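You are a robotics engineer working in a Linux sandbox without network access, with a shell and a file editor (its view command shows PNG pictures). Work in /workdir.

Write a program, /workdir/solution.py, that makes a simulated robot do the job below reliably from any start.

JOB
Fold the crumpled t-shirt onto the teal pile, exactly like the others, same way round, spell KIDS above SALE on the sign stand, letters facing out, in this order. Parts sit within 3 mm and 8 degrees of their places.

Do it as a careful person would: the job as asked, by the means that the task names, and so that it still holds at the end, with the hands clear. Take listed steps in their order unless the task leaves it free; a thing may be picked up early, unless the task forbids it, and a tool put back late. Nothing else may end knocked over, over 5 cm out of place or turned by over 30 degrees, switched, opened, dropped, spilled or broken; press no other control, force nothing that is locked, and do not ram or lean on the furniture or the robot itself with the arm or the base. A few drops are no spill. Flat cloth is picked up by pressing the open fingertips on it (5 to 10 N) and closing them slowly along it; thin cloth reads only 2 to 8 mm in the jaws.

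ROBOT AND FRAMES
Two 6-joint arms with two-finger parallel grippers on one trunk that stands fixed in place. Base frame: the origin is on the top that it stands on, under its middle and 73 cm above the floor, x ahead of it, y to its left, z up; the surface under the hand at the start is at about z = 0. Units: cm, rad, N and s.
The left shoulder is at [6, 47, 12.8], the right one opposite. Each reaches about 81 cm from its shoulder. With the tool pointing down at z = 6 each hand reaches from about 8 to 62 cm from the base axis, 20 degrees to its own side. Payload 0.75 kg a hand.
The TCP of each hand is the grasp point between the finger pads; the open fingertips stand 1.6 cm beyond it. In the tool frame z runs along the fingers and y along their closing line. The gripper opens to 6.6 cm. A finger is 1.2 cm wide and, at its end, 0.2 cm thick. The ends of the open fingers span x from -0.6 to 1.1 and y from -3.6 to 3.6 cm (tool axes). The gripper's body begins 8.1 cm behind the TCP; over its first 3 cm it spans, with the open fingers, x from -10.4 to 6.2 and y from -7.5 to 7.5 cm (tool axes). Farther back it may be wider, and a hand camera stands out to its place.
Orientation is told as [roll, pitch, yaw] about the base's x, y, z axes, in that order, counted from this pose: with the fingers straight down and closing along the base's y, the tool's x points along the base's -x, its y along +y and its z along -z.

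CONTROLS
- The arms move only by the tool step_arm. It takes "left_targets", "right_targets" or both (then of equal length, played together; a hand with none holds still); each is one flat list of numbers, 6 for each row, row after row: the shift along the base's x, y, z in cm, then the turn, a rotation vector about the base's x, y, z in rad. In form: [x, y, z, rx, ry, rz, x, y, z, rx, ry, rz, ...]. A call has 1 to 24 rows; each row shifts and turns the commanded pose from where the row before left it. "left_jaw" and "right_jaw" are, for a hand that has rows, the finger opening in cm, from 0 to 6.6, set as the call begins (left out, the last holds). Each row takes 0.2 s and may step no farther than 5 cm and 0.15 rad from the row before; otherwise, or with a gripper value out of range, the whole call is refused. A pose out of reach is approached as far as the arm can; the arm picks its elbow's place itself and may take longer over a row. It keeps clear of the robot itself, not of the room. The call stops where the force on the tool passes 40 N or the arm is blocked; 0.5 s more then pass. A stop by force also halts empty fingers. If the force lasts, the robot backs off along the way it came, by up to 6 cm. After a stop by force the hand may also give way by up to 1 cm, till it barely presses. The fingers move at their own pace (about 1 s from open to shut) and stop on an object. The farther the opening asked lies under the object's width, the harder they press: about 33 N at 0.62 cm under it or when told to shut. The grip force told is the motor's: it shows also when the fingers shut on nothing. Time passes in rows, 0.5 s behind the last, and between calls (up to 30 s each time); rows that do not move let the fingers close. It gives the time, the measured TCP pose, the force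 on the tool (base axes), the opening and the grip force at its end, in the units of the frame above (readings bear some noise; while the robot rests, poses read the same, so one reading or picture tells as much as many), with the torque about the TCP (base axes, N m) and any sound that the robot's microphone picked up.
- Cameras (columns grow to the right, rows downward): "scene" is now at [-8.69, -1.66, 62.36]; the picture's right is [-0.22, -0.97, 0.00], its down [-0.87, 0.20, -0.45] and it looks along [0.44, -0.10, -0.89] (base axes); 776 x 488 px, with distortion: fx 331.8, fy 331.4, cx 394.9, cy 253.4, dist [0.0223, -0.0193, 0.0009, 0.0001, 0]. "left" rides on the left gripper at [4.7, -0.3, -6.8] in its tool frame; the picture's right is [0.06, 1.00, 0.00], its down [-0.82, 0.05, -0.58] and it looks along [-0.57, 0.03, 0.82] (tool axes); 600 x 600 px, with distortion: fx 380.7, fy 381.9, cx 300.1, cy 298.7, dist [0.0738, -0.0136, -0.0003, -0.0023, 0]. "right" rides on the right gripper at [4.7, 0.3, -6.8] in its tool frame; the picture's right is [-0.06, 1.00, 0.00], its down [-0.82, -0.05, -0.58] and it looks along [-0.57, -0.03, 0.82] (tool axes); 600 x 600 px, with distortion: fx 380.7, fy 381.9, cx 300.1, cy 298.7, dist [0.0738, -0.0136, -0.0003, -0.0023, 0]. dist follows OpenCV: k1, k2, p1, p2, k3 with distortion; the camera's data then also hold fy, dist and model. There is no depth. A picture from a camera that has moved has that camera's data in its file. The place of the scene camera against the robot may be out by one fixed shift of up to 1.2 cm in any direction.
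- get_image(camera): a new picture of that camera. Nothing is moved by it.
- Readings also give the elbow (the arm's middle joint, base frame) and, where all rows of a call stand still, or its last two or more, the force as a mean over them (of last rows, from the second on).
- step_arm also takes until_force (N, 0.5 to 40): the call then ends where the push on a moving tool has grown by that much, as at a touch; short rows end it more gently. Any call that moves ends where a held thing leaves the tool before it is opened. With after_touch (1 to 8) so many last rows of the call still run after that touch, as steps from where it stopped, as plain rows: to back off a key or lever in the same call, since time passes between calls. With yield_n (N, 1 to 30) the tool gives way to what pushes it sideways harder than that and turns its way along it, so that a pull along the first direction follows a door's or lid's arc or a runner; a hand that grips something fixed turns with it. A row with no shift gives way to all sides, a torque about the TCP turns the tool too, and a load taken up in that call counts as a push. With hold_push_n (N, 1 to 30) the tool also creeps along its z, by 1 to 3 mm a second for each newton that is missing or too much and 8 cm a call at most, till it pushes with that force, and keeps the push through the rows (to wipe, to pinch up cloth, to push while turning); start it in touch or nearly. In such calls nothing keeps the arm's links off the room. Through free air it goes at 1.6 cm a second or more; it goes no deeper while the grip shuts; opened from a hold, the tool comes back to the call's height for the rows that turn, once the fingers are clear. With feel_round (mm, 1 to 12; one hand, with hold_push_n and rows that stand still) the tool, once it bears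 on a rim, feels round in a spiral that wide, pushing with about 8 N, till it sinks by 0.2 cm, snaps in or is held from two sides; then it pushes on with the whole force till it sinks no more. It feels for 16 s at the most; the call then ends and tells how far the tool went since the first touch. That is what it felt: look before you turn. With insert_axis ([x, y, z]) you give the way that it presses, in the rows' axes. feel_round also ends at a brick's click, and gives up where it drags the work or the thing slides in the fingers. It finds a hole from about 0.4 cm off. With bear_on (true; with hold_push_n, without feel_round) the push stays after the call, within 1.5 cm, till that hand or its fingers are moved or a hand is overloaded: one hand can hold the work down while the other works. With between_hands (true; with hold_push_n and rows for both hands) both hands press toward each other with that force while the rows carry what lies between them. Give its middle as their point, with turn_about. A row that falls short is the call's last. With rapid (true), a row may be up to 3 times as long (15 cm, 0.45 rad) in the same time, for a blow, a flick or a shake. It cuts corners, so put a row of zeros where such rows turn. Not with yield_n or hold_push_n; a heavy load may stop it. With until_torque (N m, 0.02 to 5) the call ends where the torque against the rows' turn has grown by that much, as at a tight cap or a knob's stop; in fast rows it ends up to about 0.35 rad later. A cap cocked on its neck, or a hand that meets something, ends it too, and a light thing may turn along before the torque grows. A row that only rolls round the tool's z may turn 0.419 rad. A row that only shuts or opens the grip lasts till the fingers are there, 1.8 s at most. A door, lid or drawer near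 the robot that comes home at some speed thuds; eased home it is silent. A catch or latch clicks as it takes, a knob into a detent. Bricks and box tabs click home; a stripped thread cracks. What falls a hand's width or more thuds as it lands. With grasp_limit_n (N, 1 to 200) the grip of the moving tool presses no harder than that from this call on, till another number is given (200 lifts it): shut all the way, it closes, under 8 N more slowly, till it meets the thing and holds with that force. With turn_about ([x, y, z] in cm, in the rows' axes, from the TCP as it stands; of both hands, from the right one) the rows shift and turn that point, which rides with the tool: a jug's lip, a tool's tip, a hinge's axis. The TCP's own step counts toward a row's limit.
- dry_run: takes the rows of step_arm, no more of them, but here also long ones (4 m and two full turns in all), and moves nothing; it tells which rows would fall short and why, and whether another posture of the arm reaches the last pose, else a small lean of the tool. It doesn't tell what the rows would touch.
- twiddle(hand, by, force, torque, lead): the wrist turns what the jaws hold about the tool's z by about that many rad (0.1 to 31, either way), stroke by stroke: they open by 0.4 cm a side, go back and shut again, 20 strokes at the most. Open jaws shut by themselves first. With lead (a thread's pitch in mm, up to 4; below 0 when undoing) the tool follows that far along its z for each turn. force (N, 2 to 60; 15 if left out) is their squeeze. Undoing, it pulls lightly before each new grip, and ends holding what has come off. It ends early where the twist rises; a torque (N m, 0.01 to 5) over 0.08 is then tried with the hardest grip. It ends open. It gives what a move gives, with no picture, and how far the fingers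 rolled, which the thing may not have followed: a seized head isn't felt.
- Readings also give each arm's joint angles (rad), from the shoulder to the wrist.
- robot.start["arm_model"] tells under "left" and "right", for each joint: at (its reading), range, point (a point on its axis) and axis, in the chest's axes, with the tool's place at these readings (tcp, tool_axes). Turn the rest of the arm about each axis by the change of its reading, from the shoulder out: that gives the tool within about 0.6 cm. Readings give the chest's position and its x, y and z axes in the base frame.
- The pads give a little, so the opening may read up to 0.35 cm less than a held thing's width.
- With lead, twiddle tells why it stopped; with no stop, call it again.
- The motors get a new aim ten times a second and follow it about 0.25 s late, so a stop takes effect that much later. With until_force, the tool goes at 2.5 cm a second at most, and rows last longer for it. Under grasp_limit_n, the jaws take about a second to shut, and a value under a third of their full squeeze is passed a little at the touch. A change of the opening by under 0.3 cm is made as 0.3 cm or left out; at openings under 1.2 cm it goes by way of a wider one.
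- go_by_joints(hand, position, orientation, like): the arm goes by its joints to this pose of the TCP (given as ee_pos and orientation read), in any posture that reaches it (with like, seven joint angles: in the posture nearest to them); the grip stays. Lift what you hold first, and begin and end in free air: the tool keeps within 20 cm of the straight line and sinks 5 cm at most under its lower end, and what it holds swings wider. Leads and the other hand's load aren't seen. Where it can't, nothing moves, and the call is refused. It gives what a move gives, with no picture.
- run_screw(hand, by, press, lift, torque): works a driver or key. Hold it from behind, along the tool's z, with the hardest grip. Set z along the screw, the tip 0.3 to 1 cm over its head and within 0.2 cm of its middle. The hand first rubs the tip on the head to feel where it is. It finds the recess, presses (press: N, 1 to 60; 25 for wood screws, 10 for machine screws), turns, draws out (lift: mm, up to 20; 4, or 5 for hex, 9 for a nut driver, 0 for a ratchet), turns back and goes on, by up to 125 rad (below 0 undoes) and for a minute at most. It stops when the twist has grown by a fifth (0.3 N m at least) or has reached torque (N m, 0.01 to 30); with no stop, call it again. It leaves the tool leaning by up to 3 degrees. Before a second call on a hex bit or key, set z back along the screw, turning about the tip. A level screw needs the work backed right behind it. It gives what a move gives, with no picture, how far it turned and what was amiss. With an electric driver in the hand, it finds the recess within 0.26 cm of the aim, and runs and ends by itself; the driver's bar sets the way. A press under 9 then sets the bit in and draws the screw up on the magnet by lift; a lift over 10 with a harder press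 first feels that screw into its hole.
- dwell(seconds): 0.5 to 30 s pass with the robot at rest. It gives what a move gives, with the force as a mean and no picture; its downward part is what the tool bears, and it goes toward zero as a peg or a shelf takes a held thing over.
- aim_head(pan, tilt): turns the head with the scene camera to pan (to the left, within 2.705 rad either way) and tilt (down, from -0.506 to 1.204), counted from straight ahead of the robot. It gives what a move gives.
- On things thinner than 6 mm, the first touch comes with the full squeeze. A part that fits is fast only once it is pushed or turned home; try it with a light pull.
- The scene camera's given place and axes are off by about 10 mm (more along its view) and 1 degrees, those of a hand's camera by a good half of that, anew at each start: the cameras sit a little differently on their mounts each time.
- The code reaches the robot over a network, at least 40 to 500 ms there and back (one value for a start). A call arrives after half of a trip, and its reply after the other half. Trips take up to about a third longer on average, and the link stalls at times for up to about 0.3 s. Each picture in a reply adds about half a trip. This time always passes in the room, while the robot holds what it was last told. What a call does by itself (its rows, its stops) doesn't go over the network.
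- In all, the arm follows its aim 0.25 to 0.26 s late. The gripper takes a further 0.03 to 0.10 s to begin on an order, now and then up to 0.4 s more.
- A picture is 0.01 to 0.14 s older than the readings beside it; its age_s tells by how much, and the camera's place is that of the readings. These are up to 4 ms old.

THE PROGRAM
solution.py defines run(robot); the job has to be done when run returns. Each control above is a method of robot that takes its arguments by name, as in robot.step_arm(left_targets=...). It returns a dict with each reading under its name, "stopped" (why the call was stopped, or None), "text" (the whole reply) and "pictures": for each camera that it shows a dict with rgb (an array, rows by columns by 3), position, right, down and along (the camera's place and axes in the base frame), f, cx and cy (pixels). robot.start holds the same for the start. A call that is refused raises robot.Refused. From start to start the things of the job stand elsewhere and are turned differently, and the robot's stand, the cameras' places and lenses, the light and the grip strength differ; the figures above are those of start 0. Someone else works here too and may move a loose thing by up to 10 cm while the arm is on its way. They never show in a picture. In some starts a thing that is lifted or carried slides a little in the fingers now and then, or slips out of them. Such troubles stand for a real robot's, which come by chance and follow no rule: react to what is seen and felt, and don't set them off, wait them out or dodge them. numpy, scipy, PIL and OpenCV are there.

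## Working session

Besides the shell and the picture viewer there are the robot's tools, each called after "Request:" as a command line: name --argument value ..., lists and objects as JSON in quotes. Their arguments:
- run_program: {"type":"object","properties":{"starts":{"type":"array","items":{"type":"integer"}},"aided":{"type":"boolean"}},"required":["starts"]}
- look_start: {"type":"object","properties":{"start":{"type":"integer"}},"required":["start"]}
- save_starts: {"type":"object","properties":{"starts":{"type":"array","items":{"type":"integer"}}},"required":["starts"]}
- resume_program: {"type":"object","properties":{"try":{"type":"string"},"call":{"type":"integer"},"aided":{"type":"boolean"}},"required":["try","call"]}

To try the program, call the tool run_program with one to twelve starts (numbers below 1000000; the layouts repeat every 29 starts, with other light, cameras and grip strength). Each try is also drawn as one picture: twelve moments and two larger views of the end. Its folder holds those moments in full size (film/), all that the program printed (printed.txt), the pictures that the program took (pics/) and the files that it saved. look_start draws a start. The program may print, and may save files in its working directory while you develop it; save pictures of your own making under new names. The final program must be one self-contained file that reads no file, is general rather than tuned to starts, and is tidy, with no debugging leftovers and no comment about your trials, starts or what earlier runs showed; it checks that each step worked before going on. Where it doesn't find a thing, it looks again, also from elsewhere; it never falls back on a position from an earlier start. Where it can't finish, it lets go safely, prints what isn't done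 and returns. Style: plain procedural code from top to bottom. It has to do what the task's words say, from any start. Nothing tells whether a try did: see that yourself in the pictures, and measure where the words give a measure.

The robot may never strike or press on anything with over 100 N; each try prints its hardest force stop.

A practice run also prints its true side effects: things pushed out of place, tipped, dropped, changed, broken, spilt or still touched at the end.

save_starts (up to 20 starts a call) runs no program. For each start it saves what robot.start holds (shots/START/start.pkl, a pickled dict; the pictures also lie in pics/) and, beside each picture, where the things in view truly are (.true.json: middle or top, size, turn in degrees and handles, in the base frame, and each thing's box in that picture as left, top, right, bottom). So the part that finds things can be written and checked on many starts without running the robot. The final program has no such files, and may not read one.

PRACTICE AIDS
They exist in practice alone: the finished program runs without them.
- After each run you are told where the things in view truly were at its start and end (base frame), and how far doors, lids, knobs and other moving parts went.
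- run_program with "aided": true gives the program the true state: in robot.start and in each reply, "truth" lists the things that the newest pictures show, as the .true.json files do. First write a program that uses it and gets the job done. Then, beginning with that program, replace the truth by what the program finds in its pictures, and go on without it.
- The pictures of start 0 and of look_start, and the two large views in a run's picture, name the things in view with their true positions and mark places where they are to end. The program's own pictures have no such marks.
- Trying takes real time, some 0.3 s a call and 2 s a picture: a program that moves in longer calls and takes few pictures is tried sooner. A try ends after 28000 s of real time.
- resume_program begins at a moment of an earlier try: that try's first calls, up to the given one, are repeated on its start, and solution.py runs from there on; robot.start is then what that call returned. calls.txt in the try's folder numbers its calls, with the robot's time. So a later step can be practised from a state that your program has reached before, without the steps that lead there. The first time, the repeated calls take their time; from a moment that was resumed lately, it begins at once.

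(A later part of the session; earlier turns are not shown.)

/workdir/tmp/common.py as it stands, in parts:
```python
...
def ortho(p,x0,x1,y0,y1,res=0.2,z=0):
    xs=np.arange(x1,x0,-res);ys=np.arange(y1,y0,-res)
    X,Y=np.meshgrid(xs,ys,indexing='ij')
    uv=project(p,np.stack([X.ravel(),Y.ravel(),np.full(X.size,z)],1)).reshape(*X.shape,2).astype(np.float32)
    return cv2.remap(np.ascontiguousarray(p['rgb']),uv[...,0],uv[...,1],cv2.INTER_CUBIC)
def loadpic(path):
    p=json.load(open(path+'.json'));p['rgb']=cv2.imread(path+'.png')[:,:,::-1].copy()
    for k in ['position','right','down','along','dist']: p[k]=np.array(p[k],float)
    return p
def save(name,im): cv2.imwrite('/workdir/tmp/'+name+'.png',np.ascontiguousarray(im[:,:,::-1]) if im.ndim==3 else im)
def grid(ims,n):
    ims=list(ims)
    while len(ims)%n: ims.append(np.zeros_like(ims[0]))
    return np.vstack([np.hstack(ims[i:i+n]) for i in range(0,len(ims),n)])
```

```bash
cd /workdir && cat dev/e10.py dev/e19.py dev/e20.py dev/e22.py dev/lib2.py
```

```text
def run(robot):
    init(robot)
    c = -7.; f = 9.85
    H = ('right',)
    pinch({'right': (25, -24.3)}, {'right': 0}, jaw=4.4, z0=2.8)
    path({'right': arc((25, -24.3), (25, 2 * (c - f) + 22.1))})
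    rest(H, jaw=3)
    lift(H, 8)
    move(right=(40, -35, 14, 0))
    shirt()
    pinch({'right': (53, -20.7)}, {'right': 0}, jaw=4.4)
    path({'right': arc((53, -20.7), (53, 2 * (c - f) + 18.5), k=.6)})
    rest(H, jaw=3)
    lift(H, 8)
    park()
    shirt()

def run(robot):
    init(robot)
    H = ('left', 'right')
    c = -9.0
    def both(l, c):
        return {'left': [(x, c + w, z, -a, lx, -ly) for x, z, w, a, lx, ly in l], 'right': [(x, c - w, z, a, lx, ly) for x, z, w, a, lx, ly in l]}
    P = np.pi
    path(both([(24, 14, 14, P, 0, .3)], c))
    nip({'left': (18.2, c + 6.0), 'right': (18.2, c - 6.2)}, {'left': Y, 'right': -Y}, jaw=4.8, yaws={'left': -P, 'right': P}, leans={'left': (0, -.2), 'right': (0, .2)}, look=True, z0=2.6)
    path(both([(19.5, 5, 6.6, P - .3, 0, .5), (23, 8.5, 7, P - .9, 0, .75), (30, 14.5, 7, P - 1.4, 0, .75), (37.5, 20, 7, P / 2, 0, .75), (45, 14, 7, 1.2, 0, .75)], c), step=2.5)
    pic('scene'); pic('left'); pic('right')
    path(both([(52, 7.5, 7, .5, 0, .75), (55.5, 3.8, 7, 0, 0, .7)], c), step=2.5)
    show('low', *H)
    pic('scene'); pic('left'); pic('right')
    rest(H, jaw=2)
    path(both([(55.5, 5, 11.5, 0, 0, .7), (52, 14, 14, 0, 0, .6)], c), step=2)
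    park()
    shirt()

def run(robot):
    init(robot)
    H = ('left', 'right')
    L = ['left']
    yaw = np.radians(-34)
    g = np.array([31.8, 18.2]) - 2.6 * unit(yaw - Y)
    path({'left': [(*g, 12, yaw)]}, jaw=6.6)
    path({'left': [(*g, 4, yaw)]}, step=2)
    rest(L, 1, jaw=0)
    show('stand', 'left')
    path({'left': [(*g, 7)]}, step=1)
    path({'left': [(12.5, 25, 7, -Y), (12.5, 25, 3.8)]}, step=2)
    rest(L, 1, jaw=6.6)
    lift(L, 10)
    path({'left': [(32.3, 55, 12, -Y), (32.3, 55, 2.2)]})
    things('sign stand', 'folded teal t-shirt')
    path({'left': [(32.3, 50, 2.2), (32.3, 33, 2.2)]}, step=1.2)
    things('folded teal t-shirt')
    path({'left': [(32.3, 36, 3), (32.3, 36, 12), (47, 23, 12, 0), (47, 23, 2.2), (38.5, 23, 2.2)]}, step=2)
    things('folded teal t-shirt')
    path({'left': [(42, 23, 3), (42, 23, 12), (26.5, 36, 12, -Y), (26.5, 36, 2.2)]}, step=3)
    path({'left': [(26.5, 1.2, 2.2)]}, step=1.2)
    show('pushed', 'left')
    path({'left': [(26.5, 4, 3), (26.5, 4, 12)]})
    park()
    things('sign stand', 'folded teal t-shirt')
    shirt()

def run(robot):
    init(robot)
    H = ('left', 'right')
    c = -8.1
    def both(l, c):
        return {'left': [(x, c + w, z, -a, lx, -ly) for x, z, w, a, lx, ly in l], 'right': [(x, c - w, z, a, lx, ly) for x, z, w, a, lx, ly in l]}
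    path(both([(41, 14, 12, 0, 0, .3)], c))
    nip({'left': (40.8, c + 6.6), 'right': (40.8, c - 6.6)}, {'left': Y, 'right': -Y}, jaw=5, yaws={'left': 0, 'right': 0}, leans={'left': (0, -.2), 'right': (0, .2)}, z0=2.6)
    path(both([(41.5, 6, 7.3, .2, 0, .5), (45, 14, 7.8, .7, 0, 1.), (48, 22, 8, 1.2, 0, 1.1), (48, 27, 8, 1.3, 0, 1.1)], c), step=2.5)
    show('up', *H)
    pic('scene'); pic('left')
    c = -9.1
    path(both([(41, 27, 8, 1.3, 0, 1.1), (39, 23, 8, 1.3, 0, 1.1)], c), step=2)
    show('touch', *H)
    pic('scene')
    path(both([(30, 18, 8, 1, 0, 1.)], c), step=2)
    pic('scene')
    path(both([(22, 11.5, 8, .5, 0, .8), (17.3, 7, 7.8, 0, 0, .6)], c), step=2)
    show('low', *H)
    pic('scene'); pic('left'); pic('right')
    rest(H, jaw=2)
    path(both([(17.3, 9.5, 11, 0, 0, .6), (18, 14, 14, 0, 0, .4)], c), step=2)
    park()
    shirt()
    things('folded teal t-shirt')
    path({'left': [(22, -4, 26, 0, 0, -.2)]})
    pic('left')
    park()
import time, json, pickle, builtins
import numpy as np, cv2
from scipy.spatial.transform import Rotation as Rot

R0 = np.diag([-1., 1., -1.])
S = {}
SH = {'left': np.array([6., 47., 12.8]), 'right': np.array([6., -47., 12.8])}
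X, Y = 0., np.pi / 2

def print(*a):
    with open('log.txt', 'a') as f:
        builtins.print(*a, file=f)

def rot_of(rpy):
    return Rot.from_euler('xyz', rpy).as_matrix() @ R0

def note(r):
    S['r'] = r
    return r

def init(robot):
    S['robot'] = robot
    note(robot.start)
    S['aim'] = {h: state(h) for h in SH}

def pose(h):
    return np.array(S['r'][h + '_ee_pos']), rot_of(S['r'][h + '_orientation'])

def wrap(a, period=2 * np.pi):
    return (a + period / 2) % period - period / 2

def unit(a):
    return np.array([np.cos(a), np.sin(a)])

def azim(h, p):
    return np.arctan2(p[1] - SH[h][1], p[0] - SH[h][0])

def tool_axes(yaw, lean):
    return Rot.from_rotvec([lean[1], -lean[0], 0]).as_matrix() @ Rot.from_euler('z', yaw).as_matrix() @ R0

def state(h):
    p, R = pose(h)
    z = R[:, 2]
    lean = z[:2] / max(np.hypot(*z[:2]), 1e-9) * np.arccos(np.clip(-z[2], -1, 1))
    F = tool_axes(0, lean).T @ R
    az = azim(h, p)
    return np.r_[p, az + wrap(-np.arctan2(F[1, 0], F[0, 0]) - az), lean]

def can_reach(h, p, lean):
    z = tool_axes(0, lean)[:, 2]
    w = p - 20 * z - SH[h]
    d = np.linalg.norm(w)
    if not 14 < d < 58.3:
        return False
    drop = np.arcsin(w[2] / d) - np.arccos((d * d + 30 ** 2 - 30.6 ** 2) / (60 * d))
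    fore = np.r_[w[:2] / np.hypot(*w[:2]) * np.cos(drop), np.sin(drop)]
    return fore @ z > np.cos(2.08)

def reaching(h, p, lean):
    lean = np.array(lean, float)
    for _ in range(40):
        w = p - 20 * tool_axes(0, lean)[:, 2]
        if w[0] > 7.8 + .235 * abs(w[1] - SH[h][1]):
            break
        lean[0] -= .02
    out = S.get('way', {}).get(h, unit(azim(h, p)))
    for t in np.arange(0, 2.3, .02):
        if can_reach(h, p, lean + t * out):
            return lean + t * out
    out = unit(azim(h, p))
    for t in np.arange(0, 2.3, .02):
        if can_reach(h, p, lean + t * out):
            return lean + t * out
    return lean

def path(ways, step=4., turn=.13, jaw=None, hold=0, **kw):
    """ways: hand -> list of (x, y, z, yaw[, lean x, lean y]); None keeps a value."""
    last = {h: S['aim'][h] for h in ways}
    rows = {h: [] for h in ways}
    for i in range(len(next(iter(ways.values())))):
        goal = {}
        for h in ways:
            g = list(ways[h][i]) + [None, 0, 0][len(ways[h][i]) - 3:]
            goal[h] = g = np.array([a if b is None else b for a, b in zip(last[h], g)], float)
            g[4:] = reaching(h, g[:3], g[4:])
        n = max(int(np.linalg.norm(goal[h][:3] - last[h][:3]) / step) + 1 for h in ways)
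        while True:
            new = {}
            for h in ways:
                way = np.linspace(last[h], goal[h], n + 1)
                for w in way[1:-1]:
                    w[4:] = reaching(h, w[:3], w[4:])
                turns = Rot.from_matrix([tool_axes(w[3], w[4:]) for w in way])
                new[h] = np.c_[np.diff(way[:, :3], axis=0), (turns[1:] * turns[:-1].inv()).as_rotvec()]
            worst = max(np.linalg.norm(v[:, 3:], axis=1).max() for v in new.values())
            if worst <= turn or n > 60:
                break
            n += 1
        for h in ways:
            rows[h] += list(new[h])
        last = goal
    for h in ways:
        rows[h] += [np.zeros(6)] * hold
    for i in range(0, len(rows[h]), 24):
        a = {h + '_targets': [float(v) for v in np.concatenate(rows[h][i:i + 24])] for h in ways}
        if jaw is not None:
            for h in ways: a[h + '_jaw'] = jaw
        r = note(S['robot'].step_arm(**a, **kw))
        if r['stopped']:
            print('stopped', r['stopped'])
            break
    for h in ways:
        S['aim'][h] = last[h]
        if r['stopped'] or 'out of reach' in r['text']:
            S['aim'][h] = state(h)
        if np.linalg.norm(pose(h)[0] - last[h][:3]) > 1.8:
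            print('SHORT', h, last[h][:3], pose(h)[0], [l for l in r['text'].split('\n') if not l.startswith(('left_', 'right_', 'chest', 'head', 't:', 'left joints', 'right joints', 'truth'))])
    return r

def move(left=None, right=None, **kw):
    return path({h: [g] for h, g in (('left', left), ('right', right)) if g is not None}, **kw)

def rest(hs, n=1, jaw=None, **kw):
    a = {h + '_targets': [0.] * 6 * n for h in hs}
    if jaw is not None:
        for h in hs: a[h + '_jaw'] = jaw
    r = note(S['robot'].step_arm(**a, **kw))
    if 'hold_push_n' in kw:
        for h in hs:
            z = pose(h)[1][:, 2]
            S['aim'][h][:3] += z * ((pose(h)[0] - S['aim'][h][:3]) @ z + .5)
    return r

def show(tag, *hs):
    r = S['r']
    for h in hs:
        print(tag, 't', r['t'], h, r[h + '_ee_pos'], r[h + '_orientation'], 'F', r[h + '_wrist_force'], 'w', r[h + '_width'], r[h + '_finger_force'])

def pic(cam):
    r = S['robot'].get_image(camera=cam)
    S['truth'] = r.get('truth')
    return r['pictures'][cam]

def shirt():
    p = pic('scene')
    for t in S['truth']:
        if t['name'] == 'teal t-shirt':
            print('shirt', t['own_corners'], t['neck'], t['lies_open'], t['top_z'], t['corners'])
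            return t

def pinch(pts, yaws, jaw=4.5, push=4., look=False, z0=2.4, above=8):
    path({h: [(*pts[h], above, yaws[h])] for h in pts}, jaw=jaw)
    path({h: [(*pts[h], z0, yaws[h])] for h in pts}, step=2)
    rest(pts, 3, hold_push_n=push)
    show('down', *pts)
    rest(pts, 4, jaw=0, hold_push_n=push)
    show('shut', *pts)
    if look:
        for h in pts: pic(h)

def lift(hs, dz, **kw):
    path({h: [S['aim'][h][:3] + [0, 0, dz]] for h in hs}, **kw)

def park():
    move(left=(25, 42, 25, 0), right=(25, -42, 25, 0))

def arc(a, b, z0=1.9, z1=2.6, k=.5, n=8):
    a, b = np.array(a, float), np.array(b, float)
    return [(*(a + (b - a) * (1 - np.cos(t)) / 2), z0 + (z1 - z0) * t / np.pi + np.sin(t) * k * np.linalg.norm(b - a)) for t in np.linspace(0, np.pi, n + 1)[1:]]

def nip(pts, outs, jaw=4.4, push=4., z0=2.8, look=False, follow=True, yaws=None, leans=None, above=8):
    """pts: where the inner finger lands; outs: direction from it to the outer finger."""
    yaw = yaws or {h: azim(h, pts[h]) + wrap(outs[h] - Y - azim(h, pts[h]), np.pi) for h in pts}
    leans = leans or {h: (0, 0) for h in pts}
    at = {h: np.array(pts[h]) + unit(outs[h]) * jaw / 2 for h in pts}
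    path({h: [(*at[h], above, yaw[h], *leans[h])] for h in pts}, jaw=jaw)
    path({h: [(*at[h], z0, yaw[h], *leans[h])] for h in pts}, step=2)
    rest(pts, 3, hold_push_n=push)
    show('down', *pts)
    if look:
        for h in pts: pic(h)
    a = {}
    for h in pts:
        d = -unit(outs[h]) * jaw / 2 * follow
        a[h + '_targets'] = [float(v) for k in (.4, .3, .3, 0, 0) for v in (*(d * k), 0, 0, 0, 0)]
        a[h + '_jaw'] = 0
        S['aim'][h][:2] += d
    note(S['robot'].step_arm(**a, hold_push_n=push))
    for h in pts:
        S['aim'][h][2] = pose(h)[0][2] - .5
    show('shut', *pts)
    if look:
        for h in pts: pic(h)

def things(*names):
    pic('scene')
    for t in S['truth']:
        if t['name'] in names: print(t['name'], t['centre'], t.get('yaw'), t.get('tilt'))
```

```bash
cd /workdir && cat tmp/dev.py tmp/tops.py tmp/cl.py; ls runs | tail -30; cat shots/0/*.true.json shots/0/pics/000_scene.true.json 2>/dev/null | head -60
```

```text
import sys,glob,json,pickle
from common import save,grid,loadpic
for f in sorted(glob.glob('/workdir/src/[a-y]_*.py')): exec(open(f).read())
S.update(aim={},fix={})
def V(p):
    v=dict(p); v['at']=np.array(v['position'],float); v['axes']=np.array([v['right'],v['down'],v['along']],float); return v
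def data(s,run='026'): return pickle.load(open(f'/workdir/runs/{run}_start{s}/data.pkl','rb'))
def flip(im): return np.ascontiguousarray(np.clip(im,0,255).astype(np.uint8)[::-1,::-1])
STARTS=[0,1,2,3,4,6,10,14,20,22,24,28]
np.set_printoptions(precision=2,suppress=True,linewidth=200)
def overlay(v,solid,pose,hidden=(),g=.6,k=1):
    im=cv2.resize((255*(v['rgb']/255.)**g).astype(np.uint8),None,fx=k,fy=k,interpolation=cv2.INTER_CUBIC)
    P,_=visible_edges(solid,local(v['at'],pose))
    for u in project(v,placed(P,pose)): cv2.circle(im,tuple(int(t) for t in (u+.5)*k),1,(0,255,0),-1)
    for h in hidden: cv2.polylines(im,[cv2.convexHull((project(v,h)*k).astype(np.int32))],True,(255,255,0))
    return im
# usage: tops.py RUN starts(comma|all) first_index [res] [ncols]: top-down views of all scene pictures, a row per start
import sys,glob
from common import *
run=sys.argv[1]; a=sys.argv[3]; res=float(sys.argv[4]) if len(sys.argv)>4 else .35
ds=sorted(glob.glob(f'/workdir/runs/{run}_start*'),key=lambda d:int(d.split('start')[-1])) if sys.argv[2]=='all' else [f'/workdir/runs/{run}_start{s}' for s in sys.argv[2].split(',')]
x0,x1,y0,y1=[float(v) for v in sys.argv[5].split(',')] if len(sys.argv)>5 else (4,66,-34,28)
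n=int(1600//((y1-y0)/res+1)); rows=[]
for d in ds:
    fs=sorted(glob.glob(d+'/pics/*scene.png'),key=lambda f:int(f.split('/')[-1].split('_')[0]))
    fs=eval('fs['+a+']') if ':' in a else [f for f in fs if int(f.split('/')[-1].split('_')[0]) in eval('['+a+']')]
    for f in fs:
        im=ortho(loadpic(f[:-4]),x0,x1,y0,y1,res,.5)
        cv2.putText(im,d.split('start')[-1]+':'+str(int(f.split('/')[-1].split('_')[0])),(2,12),0,.45,(255,255,0)); rows.append(im)
    while len(fs)>2 and len(rows)%n: rows.append(rows[0]*0)
save('m',grid(rows,min(n,len(rows))))
from dev import *
import dev,time
def cells_of(run,s,k,fixrun=None):
    f=glob.glob(f'/workdir/runs/{run}_start{s}/pics/*scene.png'); f=sorted(f,key=lambda f:int(f.split('/')[-1].split('_')[0]))
    f=f[k] if k<0 else [x for x in f if int(x.split('/')[-1].split('_')[0])==k][0]
    try: S.update(pickle.load(open(f'/workdir/runs/{run}_start{s}/S.pkl','rb'))); v=corrected(V(loadpic(f[:-4])),S['fix']['scene'])
    except FileNotFoundError:
        v=V(loadpic(f[:-4])); S['table']=np.median(sample(v,level_grid((50,64),(-25,15),0,1)),(0,1)); S['pile']=upright(32,42,0,0)
    dev.look=lambda c:v
    return shirt_cells()
if __name__=='__main__':
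  for a in [('027',3,74),('027',3,110),('027',3,115),('027',7,65),('027',7,89),('027',7,105),('027',7,120),('027',7,135),('027',7,140)]+[(r,7,-1) for r in ('006','007','008','010','011','012','013','014')]:
    t=time.time(); c=cells_of(*a); m,w,q=find_hem(c); print(a,len(c)//16,m,round(np.degrees(w)),'%.2f'%q,'%.1fs'%(time.time()-t))
012_start7
013_start7
014_start7
015_start7
016_start7
017_start7
018_start7
019_start7
020_start7
021_start7
022_start7
023_start7
024_start7
025_start7
026_start0
026_start1
026_start10
026_start14
026_start2
026_start20
026_start22
026_start24
026_start28
026_start3
026_start4
026_start6
027_start0
027_start20
027_start3
027_start7
{"time_s": 0.0, "things": [{"name": "teal t-shirt", "centre": [30.2, 1.9, 3.0], "corners": [[32.0, 11.5, 0.3], [21.4, 0.5, 0.9], [30.1, -9.0, 1.1], [41.6, 5.9, 0.8]], "top_z": 9.8, "own_corners": [[31.0, -5.2, 0.2], [30.4, 0.3, 0.1], [40.4, 5.5, 0.1], [22.7, -4.1, 0.1]], "lies_open": 0.2, "neck": [32.9, 10.6, 0.4], "box": [294, 183, 392, 259]}, {"name": "sign stand", "centre": [34.4, 29.4, 2.7], "size": [13.6, 9.2, 5.3], "yaw": 163.0, "tilt": 0, "foot_top_z": [0.0, 5.3], "box": [173, 189, 241, 261]}, {"name": "letter block", "centre": [39.9, -30.4, 2.0], "size": [2.4, 2.2, 3.0], "yaw": -87.0, "tilt": 0, "foot_top_z": [0.5, 3.5], "box": [465, 152, 480, 170]}, {"name": "letter block", "centre": [33.1, -35.6, 2.0], "size": [2.4, 2.2, 3.0], "yaw": -87.0, "tilt": 0, "foot_top_z": [0.5, 3.5], "box": [495, 172, 513, 189]}, {"name": "letter block", "centre": [39.9, -40.8, 2.0], "size": [2.4, 2.2, 3.0], "yaw": -99.0, "tilt": 0, "foot_top_z": [0.5, 3.5], "box": [508, 146, 523, 163]}, {"name": "letter block", "centre": [33.1, -25.2, 2.0], "size": [2.4, 2.2, 3.0], "yaw": -83.0, "tilt": 0, "foot_top_z": [0.5, 3.5], "box":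 [452, 179, 468, 197]}, {"name": "letter block", "centre": [27.0, -39.8, 1.5], "size": [2.4, 2.2, 3.0], "yaw": -26.0, "tilt": 0, "foot_top_z": [0.0, 3.0], "box": [523, 192, 539, 209]}, {"name": "letter block", "centre": [39.3, -36.9, 2.0], "size": [2.4, 2.2, 3.0], "yaw": -88.0, "tilt": 0, "foot_top_z": [0.5, 3.5], "box": [492, 151, 509, 167]}, {"name": "letter block", "centre": [33.1, -30.4, 2.0], "size": [2.4, 2.2, 3.0], "yaw": -99.0, "tilt": 0, "foot_top_z": [0.5, 3.5], "box": [475, 176, 490, 193]}, {"name": "letter block", "centre": [39.9, -25.2, 2.0], "size": [2.4, 2.2, 3.0], "yaw": -99.0, "tilt": 0, "foot_top_z": [0.5, 3.5], "box": [445, 157, 458, 173]}, {"name": "letter tray", "centre": [36.5, -33.0, 0.6], "size": [22.0, 14.0, 1.1], "yaw": -90.0, "tilt": 0, "foot_top_z": [0.0, 1.1], "box": [434, 145, 542, 208]}, {"name": "orange shorts", "centre": [56.7, -37.9, 3.6], "corners": [[65.6, -25.4, 2.1], [49.9, -23.0, 5.0], [51.0, -47.3, 1.9], [66.6, -49.9, 1.4]], "top_z": 9.9, "own_corners": [[61.5, -41.9, 0.5], [59.5, -30.9, 0.5], [61.8, -29.2, 3.0], [65.8, -42.2, 0.9]], "lies_open": 0.19, "neck": [57.5, -29.4, 4.9], "box": [422, 64, 530, 134]}, {"name": "sorting tub", "centre": [56.5, -37.0, 3.0], "size": [29.0, 22.0, 6.0], "yaw": -90.0, "tilt": 0, "foot_top_z": [0.0, 6.0], "box": [414, 61, 552, 152]}]}
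```

View /workdir/start0/pics/000_scene.png

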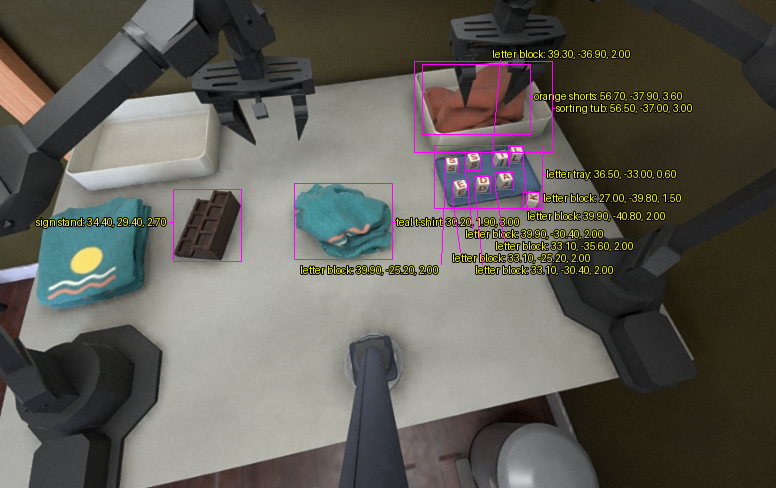

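```bash
cd /workdir/tmp && cat common.py && cat > t.py <<'E'
from common import *
import glob
rows=[]
for r in ['012','013','014','015','016','021','022','023','024','025']:
    fs=sorted(glob.glob(f'/workdir/runs/{r}_start7/pics/*scene.png'),key=lambda f:int(f.split('/')[-1].split('_')[0]))
    for f in fs[-1:]:
        im=ortho(loadpic(f[:-4]),4,66,-38,24,.2,.5)
        cv2.putText(im,r+':'+f.split('/')[-1],(2,12),0,.45,(255,255,0)); rows.append(im)
save('m',grid(rows,5))
E
python t.py
```

```text
import pickle, numpy as np, cv2, json
def Kd(p):
    return np.array([[p['f'],0,p['cx']],[0,p.get('fy',p['f']),p['cy']],[0,0,1.]]), np.array(p.get('dist',[0]*5),float)
def project(p,P):
    P=np.asarray(P,float).reshape(-1,3)
    R=np.array([p['right'],p['down'],p['along']],float)
    c=(P-np.array(p['position']))@R.T
    x=c[:,0]/c[:,2];y=c[:,1]/c[:,2]
    k1,k2,p1,p2,k3=p['dist']
    r2=x*x+y*y;rad=1+k1*r2+k2*r2*r2+k3*r2**3
    xd=x*rad+2*p1*x*y+p2*(r2+2*x*x);yd=y*rad+p1*(r2+2*y*y)+2*p2*x*y
    return np.stack([p['f']*xd+p['cx'],p['fy']*yd+p['cy']],1)
def ortho(p,x0,x1,y0,y1,res=0.2,z=0):
    xs=np.arange(x1,x0,-res);ys=np.arange(y1,y0,-res)
    X,Y=np.meshgrid(xs,ys,indexing='ij')
    uv=project(p,np.stack([X.ravel(),Y.ravel(),np.full(X.size,z)],1)).reshape(*X.shape,2).astype(np.float32)
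    return cv2.remap(np.ascontiguousarray(p['rgb']),uv[...,0],uv[...,1],cv2.INTER_CUBIC)
def loadpic(path):
    p=json.load(open(path+'.json'));p['rgb']=cv2.imread(path+'.png')[:,:,::-1].copy()
    for k in ['position','right','down','along','dist']: p[k]=np.array(p[k],float)
    return p
def save(name,im): cv2.imwrite('/workdir/tmp/'+name+'.png',np.ascontiguousarray(im[:,:,::-1]) if im.ndim==3 else im)
def grid(ims,n):
    ims=list(ims)
    while len(ims)%n: ims.append(np.zeros_like(ims[0]))
    return np.vstack([np.hstack(ims[i:i+n]) for i in range(0,len(ims),n)])
```

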